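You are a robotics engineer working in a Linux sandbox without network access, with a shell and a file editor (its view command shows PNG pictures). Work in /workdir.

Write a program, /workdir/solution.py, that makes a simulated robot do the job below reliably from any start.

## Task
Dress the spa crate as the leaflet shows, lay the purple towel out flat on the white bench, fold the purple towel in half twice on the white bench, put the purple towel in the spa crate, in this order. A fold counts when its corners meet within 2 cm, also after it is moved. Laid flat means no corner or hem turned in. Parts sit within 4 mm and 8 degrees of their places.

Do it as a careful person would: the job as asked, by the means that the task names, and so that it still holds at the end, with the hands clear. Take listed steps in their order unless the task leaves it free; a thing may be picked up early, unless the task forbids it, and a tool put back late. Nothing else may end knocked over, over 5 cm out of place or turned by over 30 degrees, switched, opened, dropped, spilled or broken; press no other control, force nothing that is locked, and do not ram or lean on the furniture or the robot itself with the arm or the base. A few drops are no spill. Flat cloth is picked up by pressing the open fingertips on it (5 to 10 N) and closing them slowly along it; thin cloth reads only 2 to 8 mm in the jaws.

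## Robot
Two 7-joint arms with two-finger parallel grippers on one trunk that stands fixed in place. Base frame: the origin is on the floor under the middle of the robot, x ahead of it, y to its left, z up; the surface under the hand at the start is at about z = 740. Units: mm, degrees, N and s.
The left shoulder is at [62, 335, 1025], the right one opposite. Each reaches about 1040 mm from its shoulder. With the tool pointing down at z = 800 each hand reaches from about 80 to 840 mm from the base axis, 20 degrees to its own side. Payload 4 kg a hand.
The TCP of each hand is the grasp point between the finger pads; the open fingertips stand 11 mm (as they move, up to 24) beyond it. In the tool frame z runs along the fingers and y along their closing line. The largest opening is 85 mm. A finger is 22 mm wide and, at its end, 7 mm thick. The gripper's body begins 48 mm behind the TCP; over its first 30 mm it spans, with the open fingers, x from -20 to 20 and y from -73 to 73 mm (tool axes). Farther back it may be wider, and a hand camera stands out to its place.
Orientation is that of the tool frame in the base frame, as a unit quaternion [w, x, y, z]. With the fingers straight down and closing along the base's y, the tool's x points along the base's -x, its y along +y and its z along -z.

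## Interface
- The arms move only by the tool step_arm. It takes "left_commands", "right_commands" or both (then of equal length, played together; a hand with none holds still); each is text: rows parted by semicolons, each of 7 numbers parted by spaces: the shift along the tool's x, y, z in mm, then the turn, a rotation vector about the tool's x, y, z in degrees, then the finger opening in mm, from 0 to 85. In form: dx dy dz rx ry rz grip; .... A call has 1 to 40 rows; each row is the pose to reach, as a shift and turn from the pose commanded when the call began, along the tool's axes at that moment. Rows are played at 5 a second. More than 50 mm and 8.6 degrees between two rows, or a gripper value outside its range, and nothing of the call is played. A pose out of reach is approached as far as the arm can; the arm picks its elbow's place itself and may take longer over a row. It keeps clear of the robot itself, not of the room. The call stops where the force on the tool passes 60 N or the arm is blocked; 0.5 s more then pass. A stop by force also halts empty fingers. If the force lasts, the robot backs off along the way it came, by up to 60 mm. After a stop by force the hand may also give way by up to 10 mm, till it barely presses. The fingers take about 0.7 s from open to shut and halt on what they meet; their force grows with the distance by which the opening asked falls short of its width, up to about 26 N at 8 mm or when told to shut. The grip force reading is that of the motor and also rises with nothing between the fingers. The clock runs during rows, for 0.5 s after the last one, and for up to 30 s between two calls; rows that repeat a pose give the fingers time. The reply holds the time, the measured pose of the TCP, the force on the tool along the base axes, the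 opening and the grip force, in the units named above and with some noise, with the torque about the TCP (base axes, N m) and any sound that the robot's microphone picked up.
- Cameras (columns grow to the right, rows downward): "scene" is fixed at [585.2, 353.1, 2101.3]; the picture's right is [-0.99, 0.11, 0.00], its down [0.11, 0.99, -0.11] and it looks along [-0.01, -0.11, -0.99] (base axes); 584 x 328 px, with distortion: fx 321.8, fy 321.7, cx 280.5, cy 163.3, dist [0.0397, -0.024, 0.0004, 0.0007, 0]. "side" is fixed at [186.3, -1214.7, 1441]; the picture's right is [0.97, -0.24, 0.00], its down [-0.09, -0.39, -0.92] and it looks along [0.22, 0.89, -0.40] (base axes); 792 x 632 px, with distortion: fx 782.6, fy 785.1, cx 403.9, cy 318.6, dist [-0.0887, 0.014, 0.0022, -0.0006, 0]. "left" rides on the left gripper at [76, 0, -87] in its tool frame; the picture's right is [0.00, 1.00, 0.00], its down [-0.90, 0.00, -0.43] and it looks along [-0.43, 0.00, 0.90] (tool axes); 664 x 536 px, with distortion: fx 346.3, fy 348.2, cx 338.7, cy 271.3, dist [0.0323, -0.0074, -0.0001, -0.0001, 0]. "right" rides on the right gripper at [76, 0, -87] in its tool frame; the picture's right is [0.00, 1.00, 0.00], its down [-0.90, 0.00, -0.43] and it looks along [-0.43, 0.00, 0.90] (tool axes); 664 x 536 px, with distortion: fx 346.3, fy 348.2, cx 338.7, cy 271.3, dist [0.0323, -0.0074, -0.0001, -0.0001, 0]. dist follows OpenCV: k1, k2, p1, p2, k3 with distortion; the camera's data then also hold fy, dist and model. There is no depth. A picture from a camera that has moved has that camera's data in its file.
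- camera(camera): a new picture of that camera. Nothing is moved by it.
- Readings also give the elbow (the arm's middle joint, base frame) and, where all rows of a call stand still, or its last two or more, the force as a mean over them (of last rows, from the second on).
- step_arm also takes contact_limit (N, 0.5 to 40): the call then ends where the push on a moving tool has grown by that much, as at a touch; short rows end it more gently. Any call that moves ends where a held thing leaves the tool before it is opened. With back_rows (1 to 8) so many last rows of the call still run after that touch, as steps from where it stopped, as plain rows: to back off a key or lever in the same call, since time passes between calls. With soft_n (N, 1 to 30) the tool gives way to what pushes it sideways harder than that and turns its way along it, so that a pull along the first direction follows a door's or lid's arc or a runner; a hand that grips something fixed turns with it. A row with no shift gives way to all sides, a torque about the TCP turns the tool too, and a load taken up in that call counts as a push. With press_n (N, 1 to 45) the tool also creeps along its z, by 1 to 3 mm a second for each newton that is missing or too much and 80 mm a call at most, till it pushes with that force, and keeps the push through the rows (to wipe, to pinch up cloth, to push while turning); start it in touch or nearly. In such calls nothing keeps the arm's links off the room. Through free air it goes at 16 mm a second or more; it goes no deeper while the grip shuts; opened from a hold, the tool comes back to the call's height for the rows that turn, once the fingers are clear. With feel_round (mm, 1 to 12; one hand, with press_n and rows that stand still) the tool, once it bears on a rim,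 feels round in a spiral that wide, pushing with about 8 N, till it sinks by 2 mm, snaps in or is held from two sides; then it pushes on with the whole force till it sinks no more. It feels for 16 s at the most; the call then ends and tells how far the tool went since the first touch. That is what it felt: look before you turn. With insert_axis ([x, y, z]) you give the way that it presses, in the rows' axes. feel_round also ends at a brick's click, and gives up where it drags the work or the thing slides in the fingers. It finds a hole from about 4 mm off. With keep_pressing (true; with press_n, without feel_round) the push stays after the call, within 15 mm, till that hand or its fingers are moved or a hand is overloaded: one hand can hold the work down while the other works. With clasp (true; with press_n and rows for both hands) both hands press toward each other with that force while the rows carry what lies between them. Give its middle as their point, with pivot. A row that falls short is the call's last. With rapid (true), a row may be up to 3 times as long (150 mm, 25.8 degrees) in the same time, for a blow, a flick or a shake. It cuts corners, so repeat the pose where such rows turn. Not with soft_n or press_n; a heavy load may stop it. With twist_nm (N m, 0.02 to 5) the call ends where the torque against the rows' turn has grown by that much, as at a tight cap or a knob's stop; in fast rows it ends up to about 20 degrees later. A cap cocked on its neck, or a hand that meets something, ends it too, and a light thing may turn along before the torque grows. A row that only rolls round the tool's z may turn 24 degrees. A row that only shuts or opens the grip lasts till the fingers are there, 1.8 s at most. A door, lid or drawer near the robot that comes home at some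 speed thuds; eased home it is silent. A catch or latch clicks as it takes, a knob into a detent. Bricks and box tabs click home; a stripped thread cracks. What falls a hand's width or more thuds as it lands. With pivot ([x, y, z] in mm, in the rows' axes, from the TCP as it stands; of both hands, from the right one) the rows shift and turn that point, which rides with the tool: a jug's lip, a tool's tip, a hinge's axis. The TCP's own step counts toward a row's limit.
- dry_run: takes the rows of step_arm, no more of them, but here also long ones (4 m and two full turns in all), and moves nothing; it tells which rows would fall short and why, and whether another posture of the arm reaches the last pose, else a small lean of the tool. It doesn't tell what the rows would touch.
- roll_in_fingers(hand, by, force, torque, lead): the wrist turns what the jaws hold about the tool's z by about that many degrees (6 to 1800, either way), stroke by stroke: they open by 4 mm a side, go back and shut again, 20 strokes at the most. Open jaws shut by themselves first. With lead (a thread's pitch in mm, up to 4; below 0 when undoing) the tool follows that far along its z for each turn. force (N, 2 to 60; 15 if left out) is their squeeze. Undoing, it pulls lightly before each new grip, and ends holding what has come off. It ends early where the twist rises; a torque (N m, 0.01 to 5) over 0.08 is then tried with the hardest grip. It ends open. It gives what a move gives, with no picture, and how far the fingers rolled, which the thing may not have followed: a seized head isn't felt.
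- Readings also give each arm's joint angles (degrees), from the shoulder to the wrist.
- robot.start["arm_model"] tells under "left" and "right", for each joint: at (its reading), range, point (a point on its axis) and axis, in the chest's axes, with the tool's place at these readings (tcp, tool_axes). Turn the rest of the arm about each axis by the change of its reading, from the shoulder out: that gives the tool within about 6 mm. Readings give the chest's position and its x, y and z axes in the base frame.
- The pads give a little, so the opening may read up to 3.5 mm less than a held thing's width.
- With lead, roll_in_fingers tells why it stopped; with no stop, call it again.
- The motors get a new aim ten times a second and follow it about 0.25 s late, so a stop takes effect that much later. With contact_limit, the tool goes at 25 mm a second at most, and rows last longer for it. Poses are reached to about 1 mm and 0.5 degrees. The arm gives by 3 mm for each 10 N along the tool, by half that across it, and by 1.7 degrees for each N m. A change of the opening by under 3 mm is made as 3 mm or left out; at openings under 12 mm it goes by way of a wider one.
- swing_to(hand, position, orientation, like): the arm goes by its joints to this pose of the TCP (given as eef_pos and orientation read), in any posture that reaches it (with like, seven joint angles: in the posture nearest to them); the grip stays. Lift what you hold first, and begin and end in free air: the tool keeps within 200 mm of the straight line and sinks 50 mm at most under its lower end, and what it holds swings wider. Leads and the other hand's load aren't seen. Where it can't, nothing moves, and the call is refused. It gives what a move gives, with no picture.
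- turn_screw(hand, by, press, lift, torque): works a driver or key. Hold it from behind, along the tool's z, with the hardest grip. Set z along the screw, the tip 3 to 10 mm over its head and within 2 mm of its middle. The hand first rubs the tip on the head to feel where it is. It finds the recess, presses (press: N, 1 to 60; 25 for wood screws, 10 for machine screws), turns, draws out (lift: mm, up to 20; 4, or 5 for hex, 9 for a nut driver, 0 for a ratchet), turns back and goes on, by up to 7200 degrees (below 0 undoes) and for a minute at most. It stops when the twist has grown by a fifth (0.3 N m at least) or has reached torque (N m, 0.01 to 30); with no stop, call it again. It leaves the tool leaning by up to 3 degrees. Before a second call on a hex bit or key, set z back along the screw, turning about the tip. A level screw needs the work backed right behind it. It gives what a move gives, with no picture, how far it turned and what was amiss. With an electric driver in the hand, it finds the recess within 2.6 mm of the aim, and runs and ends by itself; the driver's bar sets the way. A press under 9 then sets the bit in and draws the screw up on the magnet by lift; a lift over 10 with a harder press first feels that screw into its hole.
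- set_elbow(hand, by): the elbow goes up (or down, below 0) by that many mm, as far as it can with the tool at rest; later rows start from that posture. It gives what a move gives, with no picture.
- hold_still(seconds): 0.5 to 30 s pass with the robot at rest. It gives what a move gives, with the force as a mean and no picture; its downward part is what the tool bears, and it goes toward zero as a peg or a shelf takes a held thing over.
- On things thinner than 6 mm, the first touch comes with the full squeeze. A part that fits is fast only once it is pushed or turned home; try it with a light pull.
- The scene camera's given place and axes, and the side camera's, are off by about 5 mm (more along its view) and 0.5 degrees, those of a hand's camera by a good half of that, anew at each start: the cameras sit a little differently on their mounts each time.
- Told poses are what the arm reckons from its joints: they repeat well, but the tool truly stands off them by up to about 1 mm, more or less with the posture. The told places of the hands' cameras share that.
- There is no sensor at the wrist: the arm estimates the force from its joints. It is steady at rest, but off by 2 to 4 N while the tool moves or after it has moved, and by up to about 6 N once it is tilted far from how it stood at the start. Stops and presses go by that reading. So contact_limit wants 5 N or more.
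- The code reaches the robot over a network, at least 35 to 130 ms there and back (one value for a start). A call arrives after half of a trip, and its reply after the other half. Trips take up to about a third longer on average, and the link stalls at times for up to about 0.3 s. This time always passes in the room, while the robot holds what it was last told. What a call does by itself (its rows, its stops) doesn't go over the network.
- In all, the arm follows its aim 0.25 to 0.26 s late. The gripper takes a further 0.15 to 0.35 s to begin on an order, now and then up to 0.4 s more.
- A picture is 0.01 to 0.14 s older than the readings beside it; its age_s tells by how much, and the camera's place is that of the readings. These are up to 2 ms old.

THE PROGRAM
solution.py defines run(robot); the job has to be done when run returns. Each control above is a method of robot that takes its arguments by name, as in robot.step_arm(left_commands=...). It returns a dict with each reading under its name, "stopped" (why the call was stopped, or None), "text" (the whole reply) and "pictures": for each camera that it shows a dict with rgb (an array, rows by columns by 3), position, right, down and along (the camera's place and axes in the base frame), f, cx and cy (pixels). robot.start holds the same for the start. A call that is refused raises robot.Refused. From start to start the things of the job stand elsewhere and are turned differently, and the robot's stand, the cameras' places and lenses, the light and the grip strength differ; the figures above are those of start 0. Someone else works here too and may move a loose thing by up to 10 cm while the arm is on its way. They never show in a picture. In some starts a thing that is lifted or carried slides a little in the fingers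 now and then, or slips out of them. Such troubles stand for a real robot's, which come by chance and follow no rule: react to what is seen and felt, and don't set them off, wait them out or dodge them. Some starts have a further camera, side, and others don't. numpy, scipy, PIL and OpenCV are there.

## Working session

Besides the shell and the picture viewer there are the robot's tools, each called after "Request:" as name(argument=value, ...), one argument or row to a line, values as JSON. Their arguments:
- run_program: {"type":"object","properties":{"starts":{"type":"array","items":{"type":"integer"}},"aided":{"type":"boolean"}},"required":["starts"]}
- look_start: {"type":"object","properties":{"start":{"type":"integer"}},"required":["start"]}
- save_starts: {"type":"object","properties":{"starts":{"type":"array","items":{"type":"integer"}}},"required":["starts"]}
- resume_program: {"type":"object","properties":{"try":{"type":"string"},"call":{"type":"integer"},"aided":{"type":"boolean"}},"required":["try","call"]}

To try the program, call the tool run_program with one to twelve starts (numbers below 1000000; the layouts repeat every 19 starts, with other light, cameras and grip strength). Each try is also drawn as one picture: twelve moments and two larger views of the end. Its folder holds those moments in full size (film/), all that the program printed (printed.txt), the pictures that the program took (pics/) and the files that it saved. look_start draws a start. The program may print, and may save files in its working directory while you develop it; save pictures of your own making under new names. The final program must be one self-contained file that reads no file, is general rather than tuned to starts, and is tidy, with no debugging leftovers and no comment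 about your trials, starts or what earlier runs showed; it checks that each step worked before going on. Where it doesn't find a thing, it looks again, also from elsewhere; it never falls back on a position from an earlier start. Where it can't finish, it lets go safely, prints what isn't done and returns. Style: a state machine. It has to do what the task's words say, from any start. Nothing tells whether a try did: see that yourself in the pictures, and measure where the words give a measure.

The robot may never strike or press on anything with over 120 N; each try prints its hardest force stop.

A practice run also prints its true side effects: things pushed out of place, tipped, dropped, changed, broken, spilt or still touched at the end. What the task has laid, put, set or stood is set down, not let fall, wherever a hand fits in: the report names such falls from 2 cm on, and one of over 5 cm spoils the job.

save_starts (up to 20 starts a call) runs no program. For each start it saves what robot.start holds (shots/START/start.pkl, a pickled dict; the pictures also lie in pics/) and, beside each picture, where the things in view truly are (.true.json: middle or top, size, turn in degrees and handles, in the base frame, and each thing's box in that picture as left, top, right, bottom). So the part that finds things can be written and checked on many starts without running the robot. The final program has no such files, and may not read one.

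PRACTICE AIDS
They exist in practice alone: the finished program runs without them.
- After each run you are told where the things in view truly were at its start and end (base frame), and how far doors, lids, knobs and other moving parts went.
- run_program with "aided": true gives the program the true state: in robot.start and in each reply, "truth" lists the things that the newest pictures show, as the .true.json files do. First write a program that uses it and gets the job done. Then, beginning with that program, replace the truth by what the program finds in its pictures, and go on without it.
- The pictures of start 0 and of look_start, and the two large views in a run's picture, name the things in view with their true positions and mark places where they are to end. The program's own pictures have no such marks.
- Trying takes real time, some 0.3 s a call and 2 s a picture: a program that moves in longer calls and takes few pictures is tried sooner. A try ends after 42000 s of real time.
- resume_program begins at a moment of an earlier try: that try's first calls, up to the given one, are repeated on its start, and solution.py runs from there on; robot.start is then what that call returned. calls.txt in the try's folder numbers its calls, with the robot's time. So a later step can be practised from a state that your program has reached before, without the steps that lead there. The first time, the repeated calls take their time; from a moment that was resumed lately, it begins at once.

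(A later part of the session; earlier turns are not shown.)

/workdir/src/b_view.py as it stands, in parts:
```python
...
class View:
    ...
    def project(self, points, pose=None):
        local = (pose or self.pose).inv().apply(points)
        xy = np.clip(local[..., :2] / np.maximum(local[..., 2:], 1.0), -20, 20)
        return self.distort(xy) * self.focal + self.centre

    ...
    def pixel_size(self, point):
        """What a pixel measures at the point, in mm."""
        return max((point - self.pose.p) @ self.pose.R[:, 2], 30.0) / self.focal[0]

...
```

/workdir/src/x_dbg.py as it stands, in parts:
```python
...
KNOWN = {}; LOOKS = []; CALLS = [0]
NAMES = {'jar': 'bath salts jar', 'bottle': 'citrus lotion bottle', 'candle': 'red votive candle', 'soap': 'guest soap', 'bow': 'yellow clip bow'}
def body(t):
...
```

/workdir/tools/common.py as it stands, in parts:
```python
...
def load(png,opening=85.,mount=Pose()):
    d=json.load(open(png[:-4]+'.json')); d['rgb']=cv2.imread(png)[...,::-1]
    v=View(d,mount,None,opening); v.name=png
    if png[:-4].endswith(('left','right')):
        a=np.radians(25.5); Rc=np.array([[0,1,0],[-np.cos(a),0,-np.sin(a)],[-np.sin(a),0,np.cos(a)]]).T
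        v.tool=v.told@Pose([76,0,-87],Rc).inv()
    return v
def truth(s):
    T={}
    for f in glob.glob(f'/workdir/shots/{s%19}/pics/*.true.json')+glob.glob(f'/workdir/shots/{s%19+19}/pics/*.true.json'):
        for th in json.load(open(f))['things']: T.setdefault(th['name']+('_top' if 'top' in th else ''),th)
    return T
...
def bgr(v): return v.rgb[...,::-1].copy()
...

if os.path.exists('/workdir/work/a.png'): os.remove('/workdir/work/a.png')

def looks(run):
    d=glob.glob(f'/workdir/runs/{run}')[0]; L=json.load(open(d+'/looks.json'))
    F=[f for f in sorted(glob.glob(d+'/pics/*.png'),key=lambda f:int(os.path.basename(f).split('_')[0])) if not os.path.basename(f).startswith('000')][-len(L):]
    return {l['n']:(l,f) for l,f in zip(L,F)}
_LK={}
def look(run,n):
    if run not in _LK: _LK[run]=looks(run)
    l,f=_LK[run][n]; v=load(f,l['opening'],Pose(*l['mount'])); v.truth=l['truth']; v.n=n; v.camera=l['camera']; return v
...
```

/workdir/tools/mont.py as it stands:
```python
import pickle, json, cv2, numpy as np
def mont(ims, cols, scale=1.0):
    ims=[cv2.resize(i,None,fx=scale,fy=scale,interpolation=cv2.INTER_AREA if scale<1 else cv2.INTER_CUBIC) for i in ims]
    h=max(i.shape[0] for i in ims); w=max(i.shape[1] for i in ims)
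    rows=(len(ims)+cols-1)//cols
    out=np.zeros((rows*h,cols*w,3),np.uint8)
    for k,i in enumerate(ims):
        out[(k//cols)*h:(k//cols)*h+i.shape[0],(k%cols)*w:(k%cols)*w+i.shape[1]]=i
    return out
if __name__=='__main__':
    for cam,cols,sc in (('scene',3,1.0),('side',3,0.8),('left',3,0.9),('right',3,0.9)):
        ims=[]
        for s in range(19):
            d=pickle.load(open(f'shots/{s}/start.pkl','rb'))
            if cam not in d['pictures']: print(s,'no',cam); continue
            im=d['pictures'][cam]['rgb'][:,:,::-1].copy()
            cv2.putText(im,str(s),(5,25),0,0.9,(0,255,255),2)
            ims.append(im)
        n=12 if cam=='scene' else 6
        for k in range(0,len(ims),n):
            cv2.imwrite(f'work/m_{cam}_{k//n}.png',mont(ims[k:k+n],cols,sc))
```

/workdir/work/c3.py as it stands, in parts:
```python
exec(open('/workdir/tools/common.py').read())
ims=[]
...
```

```bash
cd /workdir; for s in 0 3 5; do echo == $s; awk '/bow/{f=1} f' runs/017_start$s/log.txt | sed -E "s/real=[0-9]+//; s/['\"]//g; s/\.([],) ])/\1/g; s/ +/ /g" | awk '/^inspect.*bow/{f=1} f' | head -42 | cut -c1-170; done
```

```text
== 0
inspect #128 t=270 bow 
 pose [131, 133] bow err [-1.6 0.8 -0.1] dz 1 dx 1 True 
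inspect #133 t=285 bow 
 pose [138, 136] bow err [-1.7 0.6 -0.1] dz 0 dx 0 True 
inspect #138 t=296 bow 
 pose [140, 142] bow err [-1.6 0.6 -0.1] dz 1 dx 1 True 
inspect #142 t=306 bow 
 pose [146, 144] bow err [-1.6 0.4 -0.1] dz 1 dx 1 True 
inspect #146 t=316 bow 
 pose [148, 150] bow err [-1.5 0.6 -0.1] dz 1 dx 1 True 
inspect #150 t=326 bow 
 pose [154, 152] bow err [-1.6 0.5 -0.1] dz 1 dx 1 True 
inspect #154 t=335 bow 
 pose [156, 158] bow err [-1.7 0.5 -0.1] dz 0 dx 1 True 
inspect #158 t=345 bow 
 pose [162, 160] bow err [-1.6 0.8 -0.1] dz 1 dx 1 True 
inspect #162 t=355 bow 
 pose [164, 166] bow err [-1.5 0.5 -0.1] dz 1 dx 1 True 
inspect #166 t=365 bow 
 pose [170, 168] bow err [-1.7 0.6 -0.1] dz 1 dx 1 True 
inspect #170 t=374 bow 
 pose [172, 174] bow err [-1.7 0.7 -0.1] dz 0 dx 1 True 
 File solution.py, line 1520, in plan
 self.count(placing the + part.name, 10)
 ~~~~~~~~~~^^^^^^^^^^^^^^^^^^^^^^^^^^^^^^^^
 File solution.py, line 1362, in count
 raise GiveUp(%s failed %d times % (what, limit))
<run_path>.GiveUp: placing the bow failed 10 times

RESULT jar [ 1.1 -1.8 0 ] tilt 0 
RESULT bottle [ 1.2 -2.1 0 ] tilt 0 
RESULT candle [ 2.2 -0.5 0 ] tilt 0 
RESULT soap [ 1.9 -1.8 0 ] tilt 0 yaw 1
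RESULT bow [-471.4 -0.7 -38 ] tilt 80 yaw 52
END t=384 T 469,380,5 573,347,5 685,324,6 488,408,54 open 0.28 top 65 gaps 03:34
== 3
inspect #138 t=270 bow 
 pose [140, 142] bow err [-0.5 1.1 -0.1] dz 0 dx 0 True 
take #142 t=274 bow right merit 157 seat False lean 25 open 85 hold [-0 8.9 1.5] [ 545 -300 753]
 follow #144 bow from err [-0.5 1.1 -0.1] dz 0 dx 0 -> err [-1.3 1.7 0.4] dz 1 dx 0
recover #147 t=283 bow 
search #150 t=288 bow 
 pose [152, 154] bow err [-0.4 0.4 -0 ] dz 2 dx 2 True 
inspect #154 t=303 bow 
 pose [156, 158] bow err [-0.3 1.9 -0.1] dz 0 dx 0 True 
take #158 t=308 bow right merit 158 seat False lean 25 open 85 hold [-0 8.9 1.5] [ 545 -300 753]
 follow #160 bow from err [-0.3 1.9 -0.1] dz 0 dx 0 -> err [-1.2 2.3 0.3] dz 1 dx 0
 #164 step_arm row 5 (right hand): the held thing left th [left the tool] [] (r, [445.6, -120.0, 855.4], [1.6, -0.4, 0.2], 76.0)
recover #164 t=318 bow 
search #167 t=322 bow 
 pose [169, 171] bow err [-1.6 -0.4 -0.1] dz 2 dx 2 True 
inspect #171 t=337 bow 
 pose [173, 175] bow err [-1.4 1.1 -0.1] dz 2 dx 2 True 
take #175 t=341 bow right merit 158 seat False lean 10 open 85 hold [-0 8.9 1.5] [ 720 -160 753]
 follow #177 bow from err [-1.4 1.1 -0.1] dz 2 dx 2 -> err [-0.9 -0.8 0.2] dz 1 dx 1
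recover #180 t=353 bow 
search #183 t=357 bow 
 pose [187, 185] bow err [-0.6 -2.3 0 ] dz 1 dx 1 True 
inspect #187 t=362 bow 
 pose [189, 191] bow err [ 0.3 -0.9 -0.1] dz 2 dx 2 True 
take #191 t=367 bow right merit 157 seat False lean 10 open 85 hold [-0 8.9 1.6] [ 720 -160 753]
 follow #193 bow from err [ 0.3 -0.9 -0.1] dz 2 dx 2 -> err [-0.3 -0.9 0.2] dz 1 dx 1
recover #196 t=379 bow 
search #199 t=384 bow 
 pose [204, 202] bow err [-1 -0.8 0 ] dz 2 dx 2 True 
inspect #204 t=390 bow 
 pose [206, 208] bow err [-0.3 -0.4 -0.1] dz 2 dx 2 True 
take #208 t=395 bow right merit 158 seat False lean 10 open 85 hold [-0 8.9 1.6] [ 720 -160 753]
 follow #210 bow from err [-0.3 -0.4 -0.1] dz 2 dx 2 -> err [-1.2 0 0.3] dz 1 dx 1
recover #213 t=405 bow 
search #216 t=409 bow 
 pose [220, 218] bow err [-1.5 -0.9 0 ] dz 2 dx 2 True 
inspect #220 t=413 bow 
 pose [222, 224] bow err [ 0.2 -0.5 -0.1] dz 2 dx 2 True 
take #224 t=418 bow right merit 157 seat False lean 10 open 85 hold [-0 8.9 1.6] [ 720 -160 753]
 follow #226 bow from err [ 0.2 -0.5 -0.1] dz 2 dx 2 -> err [-0.7 0.3 0.2] dz 2 dx 2
recover #229 t=427 bow 
search #232 t=432 bow 
== 5
inspect #265 t=556 bow 
 pose [270, 268] bow err [ 1.4 0.9 -0.1] dz 1 dx 1 True 
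take #270 t=563 bow left merit 191 seat False lean 0 open 85 hold [-0 8.9 1.6] [ 335 -230 753]
 follow #273 bow from err [ 1.4 0.9 -0.1] dz 1 dx 1 -> err [-1 -1.8 -0.2] dz 1 dx 1
recover #277 t=579 bow 
 #278 step_arm [heard] [heard: thud] (l, [410.1, -169.2, 927.8], [0.2, -0.9, 0.9], 84.0)
search #280 t=583 bow 
 pose [283, 285] bow err [ 0.7 -0.5 -1 ] dz 162 dx 179 True BAD
inspect #285 t=596 bow 
 pose [290, 288] bow err [ 0.5 0.1 -1 ] dz 162 dx 176 True BAD
take #290 t=604 bow right merit 172 seat True lean 45 open 85 hold [-0 8.9 1.6] 
 follow #292 bow from err [ 0.5 0.1 -1 ] dz 162 dx 176 -> err [-0.3 0.3 -0.8] dz 162 dx 178
recover #295 t=615 bow 
search #298 t=620 bow 
 pose [302, 300] bow err [ 1.1 0.3 -1 ] dz 161 dx 175 True BAD
inspect #302 t=630 bow 
 pose [306, 304] bow err [ 1.3 0.6 -1 ] dz 161 dx 175 True BAD
take #306 t=636 bow right merit 172 seat True lean 45 open 85 hold [-0 8.9 1.6] 
 follow #308 bow from err [ 1.3 0.6 -1 ] dz 161 dx 175 -> err [ 0.3 0.5 -0.8] dz 162 dx 177
recover #311 t=646 bow 
search #314 t=652 bow 
 pose [318, 316] bow err [ 0.8 0 -1 ] dz 162 dx 178 True BAD
inspect #318 t=662 bow 
 pose [320, 322] bow err [ 1.3 0.1 -1 ] dz 162 dx 178 True BAD
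take #322 t=667 bow right merit 171 seat True lean 45 open 85 hold [-0 8.9 1.6] 
 follow #324 bow from err [ 1.3 0.1 -1 ] dz 162 dx 178 -> err [ 0.1 0.3 -0.9] dz 162 dx 179
recover #327 t=678 bow 
search #330 t=682 bow 
 pose [334, 332] bow err [ 0.7 -0.7 -1.1] dz 161 dx 175 True BAD
inspect #334 t=692 bow 
 pose [338, 336] bow err [ 0.8 0.2 -1 ] dz 162 dx 177 True BAD
take #338 t=698 bow right merit 171 seat True lean 45 open 85 hold [-0 8.9 1.6] 
 follow #340 bow from err [ 0.8 0.2 -1 ] dz 162 dx 177 -> err [-0.3 0.3 -0.9] dz 162 dx 179
recover #343 t=709 bow 
search #346 t=714 bow 
 pose [350, 348] bow err [ 1.6 -0.3 -1 ] dz 161 dx 176 True BAD
inspect #350 t=724 bow 
 pose [352, 354] bow err [ 1.5 0 -1 ] dz 162 dx 176 True BAD
take #354 t=730 bow right merit 171 seat True lean 45 open 85 hold [-0 8.9 1.6] 
 follow #356 bow from err [ 1.5 0 -1 ] dz 162 dx 176 -> err [ 0.4 0.1 -0.9] dz 162 dx 178
 #360 step_arm row 5 (right hand): the held thing left th [left the tool] [] (r, [406.3, -252.4, 842.7], [-3.6, -2.5, -1.2], 67.6)
recover #360 t=741 bow 
```

```bash
cd /workdir; ls runs | cut -d_ -f1 | uniq -c | tr '\n' ';'; diff <(sed -n '/^class Grasps/,/^def tilted/p;/^class Dresser/,/def check_crate/p' runs/011_start0/solution.py) <(sed -n '/^class Grasps/,/^def tilted/p;/^class Dresser/,/the job: the towel/p' solution.py) | cut -c1-190; for s in 0 1 2 3 4 5 6 7 8 9 10 11; do echo == 011 $s; grep -E "^take.*bow|left the tool|^recover|RESULT bow|^seat.*bow" runs/011_start$s/log.txt | sed -E "s/real=[0-9]+//; s/['\"]//g; s/\.([],) ])/\1/g; s/ +/ /g" | awk '/bow/{f=1} f' | head -5 | cut -c1-140; done
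```

```text
      1 002;      1 003;      4 004;      8 005;      4 007;      3 008;     10 009;      6 010;     12 011;      1 012;      6 013;     12 014;      6 015;      1 016;     12 017;0a1,336
> class Grasps:
>     """The ways to take a part as it rests: tool poses in the part's frame, the widths taken and each one's worth."""
> 
>     def __init__(self, part, pose):
>         up = pose.R[2]
>         if part is BOW:
>             sides, leans, lifts = (90, -90), np.arange(-130.0, 131, 5), (9,)
>         else:
>             sides = bearing(up) + np.arange(0.0, 360, 15) if part.round else np.arange(0.0, 360, 90)
>             leans, lifts = np.arange(-127.5, 128, 7.5), (0,) if up[2] > 0.7 else (0, 6, 12)
>         side, lean, hold, lift = np.array(list(product(sides, leans, part.holds, lifts))).T
>         tool = Pose(hold[:, None] * UP + lift[:, None] * up, tool_axes(side, lean))
>         width = 2 * (np.full(len(side), part.half[0]) if part.round else np.abs(tool.R[:, :, 1]) @ part.half)
>         on_pad = tool.inv().apply(np.arange(-part.half[2], part.hull[:, 2].max(), 1.0)[:, None] * UP)
>         depth = tip_reach(width)[:, None] - on_pad[..., 2]
>         bearing_length = ((np.abs(on_pad[..., 0]) < 10) & (depth > 2) & (depth < 36)).sum(1)
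>         worth = np.minimum(bearing_length, 26) - 0.2 * hold
>         if part is BOW:
>             worth = 20 - np.minimum(0.4 * np.abs(np.abs(lean) - 25), 8)
>         keep = (np.abs(tool.R[:, :, 1] @ up) < 0.32) & (tool.R[:, :, 2] @ up < -0.42) & (bearing_length >= 11)
>         keep &= clearance(tool, width, part_solids(part, Pose()), FINGER_BALLS + 2) > 0
>         ways = list(zip(tool.p[keep], tool.R[keep], width[keep], worth[keep], np.abs(lean[keep]) < (38 if part is BOW else 61)))
>         if abs(up[2]) < 0.3 and part in (JAR, CANDLE, SOAP):
>             for end, roll in product((UP, -UP), np.arange(-30.0, 31, 10)):
>                 down = -turn(UP, roll) @ unit(up * [1, 1, 0])
>                 ways.append((-6 * down, np.stack([np.cross(end, down), end, down], -1), 2 * part.half[2], 5, False))
>         places, axes, self.width, self.worth, self.seats = map(np.array, zip(*ways))
>         self.tool = Pose(places, axes)
> 
>     def merits(self, arm, poses, solids, wanted, gaps):
>         """For each pose of the part and each grasp wanted: how well the arm does it, and with what opening."""
>         merit = np.full((len(poses.p), len(self.width)), -np.inf)
>         opening = np.zeros(merit.shape)
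>         row, column = np.nonzero(np.broadcast_to(wanted, merit.shape))
>         tools = poses[row] @ self.tool[column]
>         ease = np.minimum(arm.ease(tools), arm.ease(tools.moved(130 * UP)) + 5)
>         row, column, tools, ease = row[ease > 3], column[ease > 3], tools[ease > 3], ease[ease > 3]
>         shut = clearance(tools, self.width[column], solids)
>         base = 9 * np.sqrt(np.minimum(ease, 35)) - 0.15 * angle_between(tools.R[..., 2], -UP)
>         for gap in gaps:
>             width = np.minimum(self.width[column] + gap, 85)
>             room = np.minimum(shut, clearance(tools, width, solids))
>             value = np.where(room > 1, base + 10 * np.sqrt(np.clip(room, 0, 9)) + 3 * np.sqrt(gap), -np.inf)
>             better = value > merit[row, column]
>             merit[row[better], column[better]], opening[row[better], column[better]] = value[better], width[better]
>         return merit, opening
> 
> 
> @dataclass
> class Transfer:
>     """One way to carry a part: to its seat (goal in the crate's frame) or to a free place (goal in the base frame)."""
>     merit: float
>     hand: str
>     grasp: Pose
>     width: float
>     take_opening: float
>     leave_opening: float
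>     goal: Pose
>     to_seat: bool
> 
> 
> TAKE_GAPS, LEAVE_GAPS = (8, 15, 28), (7, 14)
> 
> 
> def best_transfers(arms, scene, part, pose, goals, frame=None):
>     """For each hand the best transfer of the part to one of the goals, which lie in the frame if one is given."""
>     grasps, solids = Grasps(part, pose), scene.solids(part)
>     for hand, arm in arms.items():
>         wanted = grasps.seats if frame else True
>         take, take_opening = (x[0] for x in grasps.merits(arm, Pose.stack([pose]), solids, wanted, TAKE_GAPS))
>         leave, leave_opening = grasps.merits(arm, (frame or Pose()) @ goals, solids, take > -np.inf, LEAVE_GAPS)
>         total = take + leave + grasps.worth
>         for k in range(len(total)) if total.size else ():
>             g = total[k].argmax()
>             if total[k, g] > -np.inf:
>                 yield k, Transfer(total[k, g], hand, grasps.tool[g], grasps.width[g], take_opening[g],
>                                   leave_opening[k, g], goals[k], frame is not None)
> 
> 
> def seats_of(part):
>     spins = (0.0,) if part is BOW else np.arange(0.0, 360, 30 if part.round else 180)
>     return part.seat() @ Pose(R=turn(UP, spins))
> 
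> 
> def plan_seating(arms, scene, part, pose):
>     transfers = [t for _, t in best_transfers(arms, scene, part, pose, seats_of(part), scene.crate)]
>     return max(transfers, key=lambda t: t.merit + 8 * (t.hand == "right"), default=None)
> 
> 
> def plan_staging(arms, scene, part, pose):
>     """A transfer to a free place on the bench, turned so that the part can be taken to its seat from there."""
>     up, things = pose.R[2], scene.things(part)
>     if part is BOW:
>         rest_up, height = np.array([0, np.sin(np.radians(80)), np.cos(np.radians(80))]), 13.0
>     else:
>         k = np.abs(up).argmax()
>         rest_up = unit(up * [1, 1, 0]) if part.round and k < 2 else np.sign(up) * np.eye(3)[k]
>         height = part.half[k]
>     axes = pose.R @ turn(np.cross(rest_up, up), angle_between(rest_up, up))
>     spots = lattice(np.arange(300.0, 860, 35), np.arange(-300.0, 450, 35), BENCH_Z + height)
>     room = np.min([solid.distance(spots - (height - 4) * UP) for solid in things], axis=0)
>     chosen = []
>     for k in np.argsort(0.05 * norm(spots - pose.p) - np.minimum(room, 100)):
>         if room[k] > min(norm(part.half) + 12, room.max() - 1) and all(norm(spots[k] - spot) > 65 for spot in chosen):
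>             chosen.append(spots[k])
>     spots = np.array(chosen)
>     stages = Pose(np.repeat(spots, 12, 0), np.tile(turn(UP, np.arange(0.0, 360, 30)) @ axes, (len(spots), 1, 1)))
>     grasps, solids, onward = Grasps(part, stages[0]), scene.solids(part), np.full(len(stages.p), -np.inf)
>     for arm in arms.values():
>         leave = grasps.merits(arm, scene.crate @ seats_of(part), solids, grasps.seats, LEAVE_GAPS)[0].max(0)
>         leave += grasps.worth
>         wanted = (leave > -np.inf) & (leave >= np.sort(leave)[-30:][0])
>         onward = np.maximum(onward, (grasps.merits(arm, stages, solids, wanted, TAKE_GAPS[-1:])[0] + leave).max(1))
>     best = np.argsort(-onward)[:40]
>     transfers = [replace(t, merit=min(t.merit, onward[best[k]]) + 0.1 * (t.merit + onward[best[k]] - 400))
>                  for k, t in best_transfers(arms, scene, part, pose, stages[best]) if onward[best[k]] > -np.inf]
>     return max(transfers, key=lambda t: t.merit + 8 * (t.hand == "right"), default=None)
> 
> 
> def tilted(side, lean, toward):
> class Dresser(Lookout):
>     """The states that dress the crate. Each state gives the next."""
> 
>     def survey(self):
>         rig = self.rig
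>         rig.play({hand: rig.track(hand, [rig.pose(hand).at_height(max(rig.pose(hand).p[2], 1100))], 85) for hand in HANDS})
>         self.park(*HANDS)
>         for hand in HANDS:
>             rig.swing(hand, PARKS[hand])
>         views = [rig.look(camera) for camera in ("scene", *HANDS)]
>         self.find_fixtures(views)
>         while not self.find_crate(views):
>             self.count("finding the crate", 3)
>             views.append(self.view("right", at((550, 100), BENCH_Z), 550, 20, views[3:]))
>         views += self.calibrate("left")
>         near = self.calibrate("right")
>         for _ in range(2):
>             near.append(self.view("right", at((560, -150), BENCH_Z), 520, 36, near[3:]))
>         self.find_fixtures(views[:1] + views[-3:] + near)
>         self.find_parts(near)
>         return self.choose_part
> 
>     def choose_part(self):
>         self.part = next((part for part in PARTS if part not in self.scene.seated), None)
>         return self.inspect if self.part else self.turn_to_towel
> 
>     def search(self):
>         """Looks the bench over, piece by piece, for a part that is not where it was."""
>         self.count("finding the " + self.part.name, 6)
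>         last = self.scene.loose.pop(self.part, self.rig.pose("right")).p
>         places = lattice((400, 720), (-200, 120, 440), BENCH_Z)
>         for place in [at(np.clip(last[:2], (350, -280), (800, 600)), BENCH_Z), *places[np.argsort(norm(places - last))]]:
>             hand, views = "left" if place[1] > 250 else "right", []
>             for _ in range(2):
>                 views.append(self.view(hand, place, 480, 34, views))
>             self.find_parts(views)
>             if self.part in self.scene.loose:
>                 return self.inspect
>         raise GiveUp("the %s is nowhere to be seen" % self.part.name)
> 
>     def inspect(self):
>         """Looks at the part from two sides, or more."""
>         if self.part not in self.scene.loose:
>             return self.search
>         views = []
>         for _ in range(4):
>             place = self.scene.loose[self.part].p
>             views.append(self.view("left" if place[1] > 250 else "right", place, 310, 38, views[-3:]))
>             if len(views) > 1 and self.part in self.find_parts(views[-3:]):
>                 return self.plan
>         return self.search
> 
>     def plan(self):
>         """Chooses a grasp that leads to the seat, or else to a better place; failing both, moves a neighbour away."""
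>         scene, part = self.scene, self.part
>         self.count("placing the " + part.name, 10)
>         given = (self.rig.arms, scene, part, scene.loose[part])
>         wanted = part is next(other for other in PARTS if other not in scene.seated)
>         if part is BOW:
>             wanted &= min(solid.distance(scene.loose[part].p) for solid in scene.things(part)) > 40
>         self.transfer = plan_seating(*given) if wanted else None
>         if not self.transfer or self.transfer.merit < 150:
>             staging = plan_staging(*given)
>             if not self.transfer or staging and staging.merit > self.transfer.merit + 15 * self.tries["placing the " + part.name]:
>                 self.transfer = staging
>         if self.transfer:
>             return self.take
>         others = [other for other in scene.loose if other is not part and norm(scene.loose[other].p - scene.loose[part].p) < 130]
>         self.part = min(others, key=lambda other: norm(scene.loose[other].p - scene.loose[part].p)
>                         + 50 * self.tries["placing the " + other.name], default=part)
>         return self.inspect
> 
>     def take(self):
>         rig, part, transfer, hand = self.rig, self.part, self.transfer, self.transfer.hand
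>         pose = self.scene.loose[part]
>         if not self.go(hand, (pose @ transfer.grasp).at_height(CLEAR_Z + 35), grip=85):
>             return self.inspect
>         seen = follow_part(part, rig.look(hand), pose, (3, 3, 0.7, 1, 1, 2))
>         if not seen or norm(seen.p - pose.p) > 6:
>             return self.inspect
>         self.taken_from = tool = pose @ transfer.grasp
>         top = max(solid.corners()[:, 2].max() for solid in part_solids(part, pose))
>         rig.move(hand, tool.at_height(min(top + 32, CLEAR_Z + 35)), grip=transfer.take_opening, step=30, rest=1)
>         if rig.move(hand, tool, step=5, contact_limit=8) and rig.pose(hand).p[2] > tool.p[2] + 5:
>             rig.move(hand, rig.pose(hand).at_height(CLEAR_Z + 35), step=25)
>             return self.inspect
>         self.in_hand = rig.pose(hand).inv() @ pose
>         self.in_hand = self.in_hand.moved(-self.in_hand.p * [0, 1, 0])
>         rig.set_grip(hand, transfer.width - 12, rows=3)
>         self.carry_z = CLEAR_Z + norm(self.in_hand.apply(box_corners(-part.half, part.half))).max()
>         self.dropped = False
>         if self.holds():
>             rig.move(hand, rig.pose(hand).moved(20 * UP), rig.pose(hand).at_height(self.carry_z), step=20)
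>         if not self.holds():
>             return self.recover
>         del self.scene.loose[part]
>         return self.bring_to_seat if transfer.to_seat else self.set_down
> 
>     def holds(self):
>         width = self.transfer.width
>         least = width - (11 if self.part is BOW else 6)
>         self.dropped |= "left the tool" in self.rig.reading["text"] or not least < self.rig.opening(self.transfer.hand) < width + 5
>         return not self.dropped
> 
>     def let_go(self, opening):
>         rig, hand = self.rig, self.transfer.hand
>         rig.set_grip(hand, opening, rows=3)
>         rig.move(hand, rig.pose(hand), rig.pose(hand).moved(25 * UP), step=10)
>         rig.move(hand, rig.pose(hand).at_height(max(rig.pose(hand).p[2], CLEAR_Z + 40)), step=30)
> 
>     def recover(self):
>         """The part is not in the fingers: it is sought under the hand first."""
>         tool = self.rig.pose(self.transfer.hand)
>         self.let_go(min(85, self.rig.opening(self.transfer.hand) + 16))
>         self.scene.loose[self.part] = Pose(at(tool.p, BENCH_Z + 25))
>         return self.search
> 
>     def lower(self, tool):
>         """Sets the part down at a tool pose and lets go."""
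>         rig, hand = self.rig, self.transfer.hand
>         self.go(hand, tool.at_height(self.carry_z), self.carry_z, step=35)
>         if self.holds():
>             rig.move(hand, tool.moved(30 * UP), step=25, rest=1)
>         if self.holds():
>             rig.move(hand, tool, step=4, contact_limit=6)
>         if not self.holds():
>             return self.recover
>         self.scene.loose[self.part] = rig.pose(hand) @ self.in_hand
>         self.let_go(self.transfer.leave_opening)
>         return self.choose_part
> 
>     def set_down(self):
>         return self.lower(self.transfer.goal @ self.in_hand.inv())
> 
>     def put_back(self):
>         hand = self.transfer.hand
>         self.rig.move(hand, self.rig.pose(hand).at_height(self.carry_z), step=20)
>         return self.lower(self.taken_from)
> 
>     def seat_tool(self):
>         return self.scene.crate @ self.transfer.goal @ self.in_hand.inv()
> 
>     def held_solids(self):
>         return part_solids(self.part, self.rig.pose(self.transfer.hand) @ self.in_hand)
> 
>     def see_bow_in_hand(self, view):
>         """The soft bow creeps along the fingers as they squeeze it: notes where it now sits."""
>         squeeze = min(1.0, (view.opening + 0.5) / 79)
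>         seen = follow_part(BOW, view, view.tool @ self.in_hand, (0.05, 0.5, 2, 0.05, 0.05, 0.5), view.tool.R, squeeze)
>         if seen:
>             self.in_hand = Pose((view.tool.inv() @ seen).p * [1, 0, 1], self.in_hand.R)
> 
>     def bring_to_seat(self):
>         """Looks at the crate with the part in hand, and goes over the seat."""
>         rig, hand = self.rig, self.transfer.hand
>         for _ in range(2):
>             self.watch_crate(hand, self.held_solids, None)
>             there = self.holds() and self.go(hand, self.seat_tool().at_height(self.carry_z), self.carry_z, step=35)
>             if not self.holds():
>                 return self.recover
>             if there and not self.crate_has_moved(rig.look(hand), self.held_solids()):
>                 break
>         return self.seat if there else self.put_back
> 
>     def seat(self):
>         """Lowers the part into its pocket, or the bow's clip onto the wall, trying to either side if it is held up."""
>         rig, hand, bow = self.rig, self.transfer.hand, self.part is BOW
>         mouth = 13 if bow else INSERT_TOP - POCKET_FLOOR
>         if bow:
>             offsets = np.outer((0, 1, -1, 2, -2, 3, -3), 1.5 * self.scene.crate.R[:, 1])
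>         else:
>             ways = heading(bearing(rig.pose(hand).R[:, 1]) + np.array([0, 90, 270, 0, 180, 90, 270]))
>             offsets = np.array([0, 2.3, 2.3, 2.5, 2.5, 4.6, 4.6])[:, None] * ways
>         rig.move(hand, self.seat_tool().at_height(self.carry_z), step=10)
>         if rig.move(hand, self.seat_tool().moved((mouth + 10) * UP), step=5, contact_limit=10):
>             return self.put_back if self.holds() else self.recover
>         if bow:
>             self.see_bow_in_hand(rig.look(hand))
>         for offset in offsets:
>             tool = self.seat_tool().moved(offset)
>             rig.move(hand, tool.moved((mouth + 6) * UP), step=5, rest=1)
>             rig.move(hand, tool.moved(-4 * UP), step=2.5, contact_limit=14 if bow else 7)
>             if not self.holds():
>                 return self.recover
>             if rig.pose(hand).p[2] < tool.p[2] + 4:
>                 self.scene.seated[self.part] = self.transfer.goal
>                 self.let_go(self.transfer.leave_opening)
>                 return self.check_part
>             rig.move(hand, rig.pose(hand).at_height(tool.p[2] + mouth + 6), step=5)
>         return self.put_back
> 
>     def sits(self, part, views):
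>         """Whether the views show the part in its place."""
>         pose = self.scene.place_of(part)
>         patches = [patch for patch in (Patch.near(view, part, pose) for view in views) if patch]
>         if part is BOW and patches:
>             seen, cost = fit_patches(part, patches, pose, (3, 2, 3, 4, 4, 3))
>             return cost < 45 and norm(seen.p - pose.p) < 4 and norm(rotvec(pose.R.T @ seen.R)) < 8
>         return bool(patches) and all(patch.lies_on(part, pose) for patch in patches)
> 
>     def confirm(self, part, hand, views):
>         """Adds views until they show the part in its place; if three more don't, it counts as loose again."""
>         for more in range(4):
>             if more:
>                 views.append(self.view(hand, self.scene.place_of(part).p, 280, 35, views[-2:]))
>             if len(views) > 1 and self.sits(part, views[-2:]):
>                 return True
>         self.scene.loose[part] = self.scene.crate @ self.scene.seated.pop(part)
>         return False
> 
>     def check_part(self):
>         self.confirm(self.part, self.transfer.hand, [self.watch_crate(self.transfer.hand)])
>         return self.choose_part
> 
> 
> # ---------------------------------------------------------------- the job: the towel
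== 011 0
== 011 1
== 011 2
== 011 3
== 011 4
take #237 t=463 bow right merit 137 seat False lean 18 open 85 hold [1.1 8.9 1 ] [ 475 -300 753]
take #254 t=497 bow left merit 177 seat True lean 62 open 85 hold [-0.7 8.9 1.3] 
RESULT bow [ 1.9 6.2 125 ] tilt 1 yaw 5
== 011 5
== 011 6
take #133 t=268 bow right merit 126 seat False lean 43 open 85 hold [-0.8 8.8 1.9] [ 510 -300 753]
take #150 t=303 bow right merit 173 seat False lean 25 open 85 hold [0 9 0.8] [ 510 -300 753]
take #167 t=334 bow right merit 173 seat False lean 5 open 85 hold [-0.7 8.9 1.1] [335 260 753]
take #198 t=396 bow right merit 171 seat False lean 9 open 85 hold [1.3 8.6 2.2] [335 260 753]
take #253 t=488 bow right merit 175 seat False lean 9 open 85 hold [-1.4 8.8 1.2] [335 260 753]
== 011 7
take #144 t=297 bow left merit 185 seat False lean 7 open 85 hold [-0.7 8.9 0.8] [ 300 -230 753]
take #172 t=351 bow left merit 179 seat True lean 39 open 85 hold [0.4 8.6 2.5] 
seat #187 t=382 bow 
take #230 t=443 bow left merit 187 seat True lean 38 open 85 hold [-0.1 8.6 2.6] 
seat #245 t=471 bow 
== 011 8
take #158 t=302 bow right merit 178 seat False lean 2 open 85 hold [-0.2 8.9 1.4] [335 295 753]
take #177 t=343 bow right merit 160 seat True lean 65 open 85 hold [-1.1 8.9 0.8] 
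take #187 t=374 bow right merit 165 seat True lean 65 open 85 hold [-1 8.9 0.9] 
take #197 t=402 bow right merit 169 seat False lean 16 open 85 hold [-1.1 8.9 0.9] [335 295 753]
RESULT bow [ 11.7 -104.1 -46 ] tilt 80 yaw -166
== 011 9
take #145 t=271 bow left merit 195 seat True lean 56 open 85 hold [0.1 8.9 1.4] 
seat #158 t=301 bow 
RESULT bow [ 0.3 -0.3 0 ] tilt 0 yaw -2
== 011 10
take #184 t=367 bow right merit 166 seat False lean 12 open 85 hold [1.7 8.7 1.6] [370 260 753]
RESULT bow [148.2 340.6 -46 ] tilt 80 yaw -71
== 011 11
take #236 t=413 bow left merit 180 seat True lean 47 open 85 hold [-0.3 8.9 1.2] 
seat #252 t=446 bow 
RESULT bow [-0.2 -0.8 0 ] tilt 0 yaw -1sed: can't read runs/011_start0/solution.py: No such file or directory
grep: runs/011_start0/log.txt: No such file or directory
grep: runs/011_start1/log.txt: No such file or directory
grep: runs/011_start2/log.txt: No such file or directory
grep: runs/011_start3/log.txt: No such file or directory
grep: runs/011_start5/log.txt: No such file or directory
```

```bash
cd /workdir; ls -d runs/011* | tr '\n' ' '; diff <(sed -n '/^class Grasps/,/def merits/p;/    def take(self)/,/def let_go/p' runs/011_start9/solution.py) <(sed -n '/^class Grasps/,/def merits/p;/    def take(self)/,/def let_go/p' solution.py) | cut -c1-170 | head -40; echo; for s in 1 2 4 6 7 8 9 10 11; do echo -n "$s: "; awk '/^inspect.*bow/{f=1} f' runs/017_start$s/log.txt | grep -E "^take|left the tool|^recover|^seat|^set_down|^put_back|BAD" | sed -E 's/^take.*seat (T|F).*lean ([0-9]+).*/\1\2/; s/^recover.*/x/; s/.*left the tool.*, ([0-9.]+)\)/L\1/; s/^seat.*/SEAT/; s/^set_down.*/down/; s/^put_back.*/back/; s/.*BAD/B/' | uniq | tr '\n' ' '; echo; done
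```

```text
runs/011_start10 runs/011_start11 runs/011_start12 runs/011_start13 runs/011_start15 runs/011_start16 runs/011_start18 runs/011_start4 runs/011_start6 runs/011_start7 runs/011_start8 runs/011_start9 37c37
<         if not seen or norm(seen.p - pose.p) > 7:
---
>         if not seen or norm(seen.p - pose.p) > 6:
39,40c39,40
<         self.taken_from = tool = seen @ transfer.grasp
<         top = max(solid.corners()[:, 2].max() for solid in part_solids(part, seen))
---
>         self.taken_from = tool = pose @ transfer.grasp
>         top = max(solid.corners()[:, 2].max() for solid in part_solids(part, pose))
45,48c45
<         if part is BOW:
<             rig.set_grip(hand, 56, rows=4)
<         rig.set_grip(hand, 0 if part is BOW else transfer.width - 12)
<         self.in_hand = rig.pose(hand).inv() @ seen
---
>         self.in_hand = rig.pose(hand).inv() @ pose
49a47
>         rig.set_grip(hand, transfer.width - 12, rows=3)
61c59
<         least = 30 if self.part is BOW else width - 6
---
>         least = width - (11 if self.part is BOW else 6)

1: F0 L69.1 x F0 down T45 SEAT 
2: B F20 x B F20 x F25 x F25 x F30 x F30 x F30 x 
4: F25 L68.0 x F25 x F25 down x T55 x T55 x T55 x T55 x 
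6: F40 x F40 x F40 x F40 L68.3 x F40 x F40 x F40 x 
7: B F10 L68.8 x B F20 x B F10 x B F20 x B F20 x B F5 x B F5 L67.1 x 
8: F0 L67.5 x F5 down T45 L59.2 x T45 L66.9 x T45 x T45 x T45 x T45 x 
9: F5 x F0 x F0 x F5 x F0 x F0 x F0 x 
10: F5 x B F5 x B F10 x F10 x F10 x F10 L68.5 x 
11: F0 L68.8 x F20 x F0 x F0 x F0 x F0 x F20 x 
```

```bash
cd /workdir; for s in 7 8 9 12 13; do echo == 011 $s; awk '/^inspect.*bow/{f=1} f' runs/011_start$s/log.txt | grep -v -E "^    (crate|pose)|^inspect|RESULT [^b]|RESULT bot" | sed -E "s/real=[0-9]+//; s/['\"]//g; s/\.([],) ])/\1/g; s/ +/ /g; s/step_arm //; s/hold \[[^]]*\]//" | head -17 | cut -c1-150; done; cat runs/011_start7/printed.txt | head -5
```

```text
== 011 7
take #144 t=297 bow left merit 185 seat False lean 7 open 85  [ 300 -230 753]
 follow #147 bow from err [ 0.2 0.3 -1.5] dz 8 dx 7 -> err [-0.4 0.5 -1.9] dz 8 dx 6
set_down #152 t=317 bow 
take #172 t=351 bow left merit 179 seat True lean 39 open 85  
 follow #175 bow from err [-0.6 -1.7 -2.9] dz 6 dx 3 -> err [ 0.2 0.6 -3.2] dz 6 dx 3
bring_to_seat #180 t=371 bow 
 follow #185 bow from err [-4.1 2 -0.3] dz 6 dx 3 -> err [-1.6 0.7 1.4] dz 4 dx 3
 follow #187 bow from err [-0.2 1.1 2.6] dz 3 dx 4 -> err [-0.4 1.3 2 ] dz 3 dx 4
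seat #187 t=382 bow 
 follow #190 bow from err [ 0.5 4.6 -4 ] dz 4 dx 4 -> err [0.3 1.4 1 ] dz 3 dx 4
 #192 row 6 (left hand): touch by as much as was [] [] (l, [445.6, 247.5, 814.1], [1.3, 4.4, 1.5], 78.8)
 follow #195 bow from err [-0.3 1.5 1.6] dz 3 dx 4 -> err [-0.4 0.7 1.9] dz 3 dx 4
 #197 row 5 (left hand): touch by as much as was [] [] (l, [445.3, 248.1, 814.2], [2.0, 4.6, 1.5], 78.8)
 follow #200 bow from err [-0.1 0.5 1.5] dz 3 dx 4 -> err [-0.2 0.6 1.4] dz 3 dx 4
 #202 row 5 (left hand): touch by as much as was [] [] (l, [444.9, 245.5, 814.2], [1.7, 5.9, 0.2], 78.8)
 follow #205 bow from err [0.5 1 2.2] dz 3 dx 4 -> err [0.4 0.7 1.8] dz 3 dx 4
 #207 row 7 (left hand): touch by as much as was [] [] (l, [445.1, 250.5, 809.9], [1.8, 5.5, 0.4], 78.8)
== 011 8
take #158 t=302 bow right merit 178 seat False lean 2 open 85  [335 295 753]
 follow #161 bow from err [-1.4 -2.5 -1.3] dz 2 dx 3 -> err [-0.5 -1.5 -1.5] dz 2 dx 2
set_down #166 t=318 bow 
take #177 t=343 bow right merit 160 seat True lean 65 open 85  
 #179 [out of reach] [] (r, [341.8, 242.4, 922.5], [3.6, 0.5, -1.3], 84.7)
 #181 swing_to right
 #182 [out of reach] [] (r, [339.3, 242.3, 920.6], [3.2, 1.1, -1.5], 84.7)
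take #187 t=374 bow right merit 165 seat True lean 65 open 85  
 #189 [out of reach] [] (r, [364.8, 98.2, 962.1], [2.4, -0.1, -1.3], 84.7)
 #191 swing_to right
 #192 [out of reach] [] (r, [340.9, 242.1, 919.5], [4.4, 0.2, -0.9], 84.7)
take #197 t=402 bow right merit 169 seat False lean 16 open 85  [335 295 753]
 follow #200 bow from err [ 0.6 -1.4 -0.6] dz 5 dx 8 -> err [-1.1 -0.8 -0.9] dz 5 dx 8
set_down #205 t=419 bow 
search #221 t=449 bow 
 #224 row 20 (left hand): the arm was blocked (f [leant] [the left forearm leant on something, up to 90 N] (l, [250.6, 283.5, 1070.0], [-0.7, 0.1, 0.9
search #234 t=473 bow 
== 011 9
take #145 t=271 bow left merit 195 seat True lean 56 open 85  
 follow #148 bow from err [ 0.2 -1 -0.1] dz 1 dx 1 -> err [-2.1 -0.8 0.6] dz 1 dx 1
bring_to_seat #153 t=290 bow 
 follow #156 bow from err [-2.3 -5.3 5 ] dz 2 dx 2 -> err [-0.3 -1.2 0.3] dz 1 dx 1
 follow #158 bow from err [0.1 1.1 0.7] dz 1 dx 1 -> err [-0.7 2.2 1.7] dz 2 dx 1
seat #158 t=301 bow 
 follow #161 bow from err [-1.3 4.4 -5.1] dz 0 dx 2 -> err [-0.6 0.8 1 ] dz 1 dx 3
 #163 row 10 (left hand): touch by as much as wa [heard] [heard: snap] (l, [450.7, 188.2, 802.3], [3.6, 3.0, 3.2], 78.8)
check_part #166 t=315 bow 
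 follow #170 bow from err [-0.2 0.8 0 ] dz 0 dx 2 -> err [-0.6 1.4 -1.5] dz 4 dx 5
check_crate #170 t=319 
RESULT bow [ 0.3 -0.3 0 ] tilt 0 yaw -2
== 011 12
take #187 t=366 bow right merit 159 seat True lean 36 open 85  
 follow #189 bow from err [ 2.1 0.6 -1.7] dz 1 dx 4 -> err [ 1.1 0.2 -1.9] dz 1 dx 4
bring_to_seat #194 t=378 bow 
 state = state()
 File solution.py, line 1334, in bring_to_seat
 view = self.watch_crate(hand, self.held_solids, None)
 File solution.py, line 1129, in watch_crate
 raise GiveUp(the crates edges dont show)
<run_path>.GiveUp: the crates edges dont show

RESULT bow [-99.8 125.8 207 ] tilt 34 yaw 152
== 011 13
take #192 t=372 bow right merit 173 seat False lean 22 open 85  [ 475 -300 753]
 follow #194 bow from err [ 2.4 -0.2 -0.3] dz 4 dx 3 -> err [ 3.2 0.4 -1 ] dz 4 dx 2
set_down #199 t=388 bow 
take #210 t=409 bow left merit 176 seat True lean 48 open 85  
 follow #213 bow from err [ 1.9 -1.5 -1 ] dz 7 dx 2 -> err [-0.7 1.1 -1.4] dz 7 dx 1
bring_to_seat #218 t=428 bow 
 follow #220 bow from err [-0.6 3.1 1.3] dz 10 dx 4 -> err [-1.7 0.2 2.2] dz 8 dx 3
 follow #222 bow from err [-1.2 -0.3 1.7] dz 9 dx 1 -> err [-1.4 0 1.6] dz 9 dx 0
seat #222 t=434 bow 
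 follow #225 bow from err [-0.2 2.8 -4.3] dz 8 dx 0 -> err [-1.3 0.8 1.8] dz 8 dx 1
 #227 row 6 (left hand): touch by as much as was [] [] (l, [415.5, 262.9, 811.2], [0.6, 0.5, 1.6], 78.8)
 follow #230 bow from err [-1.3 1 1.2] dz 7 dx 0 -> err [-1.5 0.7 1.3] dz 7 dx 1
 #232 row 5 (left hand): touch by as much as was [] [] (l, [415.5, 262.6, 811.3], [0.1, 1.3, 0.8], 78.8)
 follow #235 bow from err [-2 0.2 0.4] dz 7 dx 1 -> err [-2.1 0 1.2] dz 7 dx 1
 #237 row 5 (left hand): touch by as much as was [] [] (l, [415.0, 261.5, 811.4], [1.4, 2.4, 1.4], 78.8)
 follow #240 bow from err [-1.1 0.1 2.4] dz 6 dx 0 -> err [-1 0.2 2 ] dz 6 dx 1
 #242 row 9 (left hand): touch by as much as was [heard] [heard: snap] (l, [415.7, 264.2, 798.8], [-0.6, 1.5, -1.1], 78.8)
```

```bash
cd /workdir; cat > work/b1.py <<'E'
exec(open('/workdir/tools/common.py').read())
ims=[]
def crop(run,n,size=130):
    v=look(run,n); t=v.truth['yellow clip bow']; c=v.project(np.array([t['centre']],float))[0]; r=int(size/2/v.pixel_size(np.array(t['centre'],float)))
    im=cv2.getRectSubPix(bgr(v),(2*r,2*r),tuple(c.tolist())); im=cv2.resize(im,(300,300),interpolation=cv2.INTER_CUBIC); cv2.putText(im,'%s %d o%.0f'%(run,n,v.opening),(3,14),0,0.5,(0,255,255),1); return im
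def near(run,lo,hi): 
    _LK.setdefault(run,looks(run)); return [n for n in _LK[run] if lo<=n<=hi]
for run,ns in (('017_start3',(140,142,144)),('017_start5',(283,288,292)),('011_start9',near('011_start9',150,175)[:6])):
    for n in ns: ims.append(crop(run,n))
while len(ims)%4: ims.append(ims[0]*0)
cv2.imwrite('work/a.png',np.vstack([np.hstack(ims[i:i+4]) for i in range(0,len(ims),4)]))
E
python3 work/b1.py
```

```text
(no output)
```

View /workdir/work/a.png

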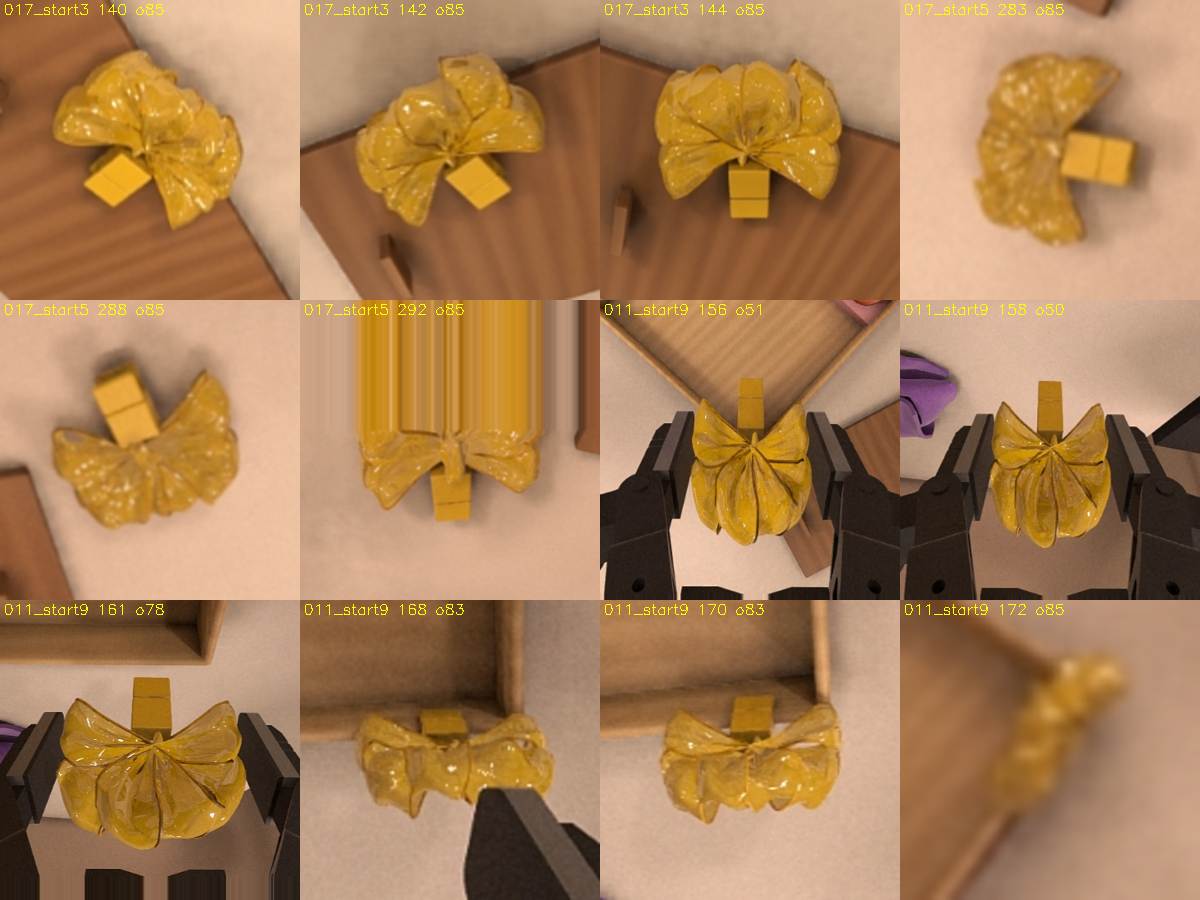

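```bash
cd /workdir; sed -n '/    def seat(self)/,/def sits/p' runs/011_start9/solution.py | cut -c1-150 | head -34; for s in 4 6 7 8 10 12 13 15 16 18; do echo -n "$s: "; awk '/^inspect.*bow/{f=1} f' runs/011_start$s/log.txt | grep -E "^take|left the tool|^recover|^seat|^set_down|^put_back|BAD|snap|Give|RESULT bow|touch" | sed -E 's/^take.*bow (.).*seat (T|F).*lean ([0-9]+).*/\1\2\3/; s/^recover.*/x/; s/.*left the tool.*, ([0-9.]+)\)/L\1/; s/^seat.*/SEAT/; s/^set_down.*/down/; s/^put_back.*/back/; s/.*BAD/B/; s/.*snap.*, ([0-9.]+)\)/snap\1/; s/.*touch.*, ([0-9.]+)\)/t\1/; s/.*GiveUp: //; s/ +/ /g' | grep -v raise | tr '\n' ' '; echo; done; python3 - <<'E'
import json
for s in (4,6,7,8,9,10,11,12,13,15,16,18):
    L=json.load(open('/workdir/runs/011_start%d/looks.json'%s)); print(s,[round(l['opening']) for l in L if 47<l['opening']<80][-8:])
E
```

```text
    def seat(self):
        """Its place in the crate's frame."""
        if self is BOW:
            return Pose((100.0, WALL / 2 - CRATE_HALF[1], 59.0))
        return Pose((POCKET_X, POCKETS[self.name][0], POCKET_FLOOR + self.half[2]))


def rims(*circles):
    """Points and normals of circles given by radius, height and the normal's angle over the level."""
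    return (np.vstack([radius * WAYS + z * UP for radius, z, _ in circles]),
            np.vstack([np.cos(np.radians(a)) * WAYS + np.sin(np.radians(a)) * UP for _, _, a in circles]))


SOAP_HULL = box_corners((-25, -13, -34), (25, 13, 34))
BOW_HULL = [(7, 8, -35), (-8, 8, -35), (6, -5, -35), (-9, -4, -35), (35, 9, -20), (-34, 12, -18),
            (38, -7, -15), (-37, -1, -19), (38, 6, 2), (-39, 6, -3), (38, -3, 11), (-38, -7, 0),
            (35, 3, 17), (-35, 10, 17), (30, -12, 23), (-31, -6, 23), (17, 17, 26), (-20, 4, 31),
            (20, -8, 29), (-20, -11, 29), (-2, 17, 31), (-3, -6, 33), (-1, 6, 35), (-22, -17, 20)]
JAR = Part("jar", "blue", (46, 46, 68), rims((23, -34, 0), (23, 33.5, 0))[0],
           rims((23, -34, -90), (23, -34, 0), (23, 18.5, 0)), 11.5, (24, 14, 4))
BOTTLE = Part("bottle", "orange", (40, 40, 110), rims((20, -54.5, 0), (20, 30, 0))[0],
              rims((20, -54.5, -90), (20, -54.5, 0), (20, 30, 0), (20, 30, 55), (13, 36, 55)), 22, (22, 14, 0))
CANDLE = Part("candle", "red", (40, 40, 50), rims((20, -24.5, 0), (20, 24.5, 0))[0],
              rims((20, -24.5, -90), (20, -24.5, 0), (20, 24.5, 0), (20, 24.5, 90)), 11.5, (30, 26, 20, 12, 4))
SOAP = Part("soap", "green", (50, 26, 68), SOAP_HULL,
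            (np.tile(SOAP_HULL, (3, 1)), np.vstack([np.sign(SOAP_HULL) * axis for axis in np.eye(3)])), 30.5, (24, 14, 4))
BOW = Part("bow", "yellow", (79, 35, 70), BOW_HULL, (BOW_HULL, np.zeros((len(BOW_HULL), 3))), None, (0,))
PARTS = (JAR, BOTTLE, CANDLE, SOAP, BOW)


class Patch:
    """A part's patch of colour in one view: how far it reaches each way, and which ways it may be cut short."""

    def __init__(self, view, part, mask, barred):
4: rF18 down lT62 RESULT bow [ 1.9 6.2 125. ] tilt 1 yaw 5 
6: rF43 down rF25 down rF5 down B B B rF9 down t51.2 B B B B B B B B rF9 B RESULT bow [ 73.6 369.7 -46. ] tilt 80 yaw -64 
7: B lF7 down B B lT39 SEAT t78.8 t78.8 t78.8 t78.8 t78.8 t78.8 back B lT38 SEAT t78.8 t78.8 t78.8 t78.8 RESULT bow [-0.9 -1.4 2. ] tilt 0 yaw 0 
8: rF2 down rT65 rT65 rF16 down B B B B B B B B RESULT bow [ 11.7 -104.1 -46. ] tilt 80 yaw -166 
10: rF12 down B B B B B RESULT bow [148.2 340.6 -46. ] tilt 80 yaw -71 
12: rT36 the crate's edges don't show RESULT bow [-99.8 125.8 207. ] tilt 34 yaw 152 
13: rF22 down lT48 SEAT t78.8 t78.8 t78.8 snap78.8 RESULT bow [0.9 0.8 0. ] tilt 0 yaw 1 
15: rT44 SEAT RESULT bow [ 1.3 -0. 2. ] tilt 0 yaw 0 
16: B lF5 down B B B B B B B B B B B B B B B B B B B B B B B finding the bow failed 6 times RESULT bow [ -3.5 508.1 -46. ] tilt 80 yaw -38 
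18: rF34 down t51.8 rF11 down t52.5 lT50 SEAT RESULT bow [1.2 0.7 2. ] tilt 0 yaw 1 
4 [50, 50, 50, 50, 51, 50]
6 [50, 50, 50]
7 [79, 52, 52, 52, 78, 79, 79, 79]
8 [50, 50, 50]
9 [50, 50, 50, 51, 50, 78]
10 [50, 50, 50]
11 [50, 50, 50, 50, 78, 79, 79, 79]
12 [50, 50, 50, 52, 52, 52, 52, 52]
13 [50, 50, 53, 53, 78, 79, 79, 79]
15 [50, 50, 50, 52, 52, 78]
16 [50, 50, 50, 50]
18 [50, 50, 50, 50, 52, 52, 79]
```

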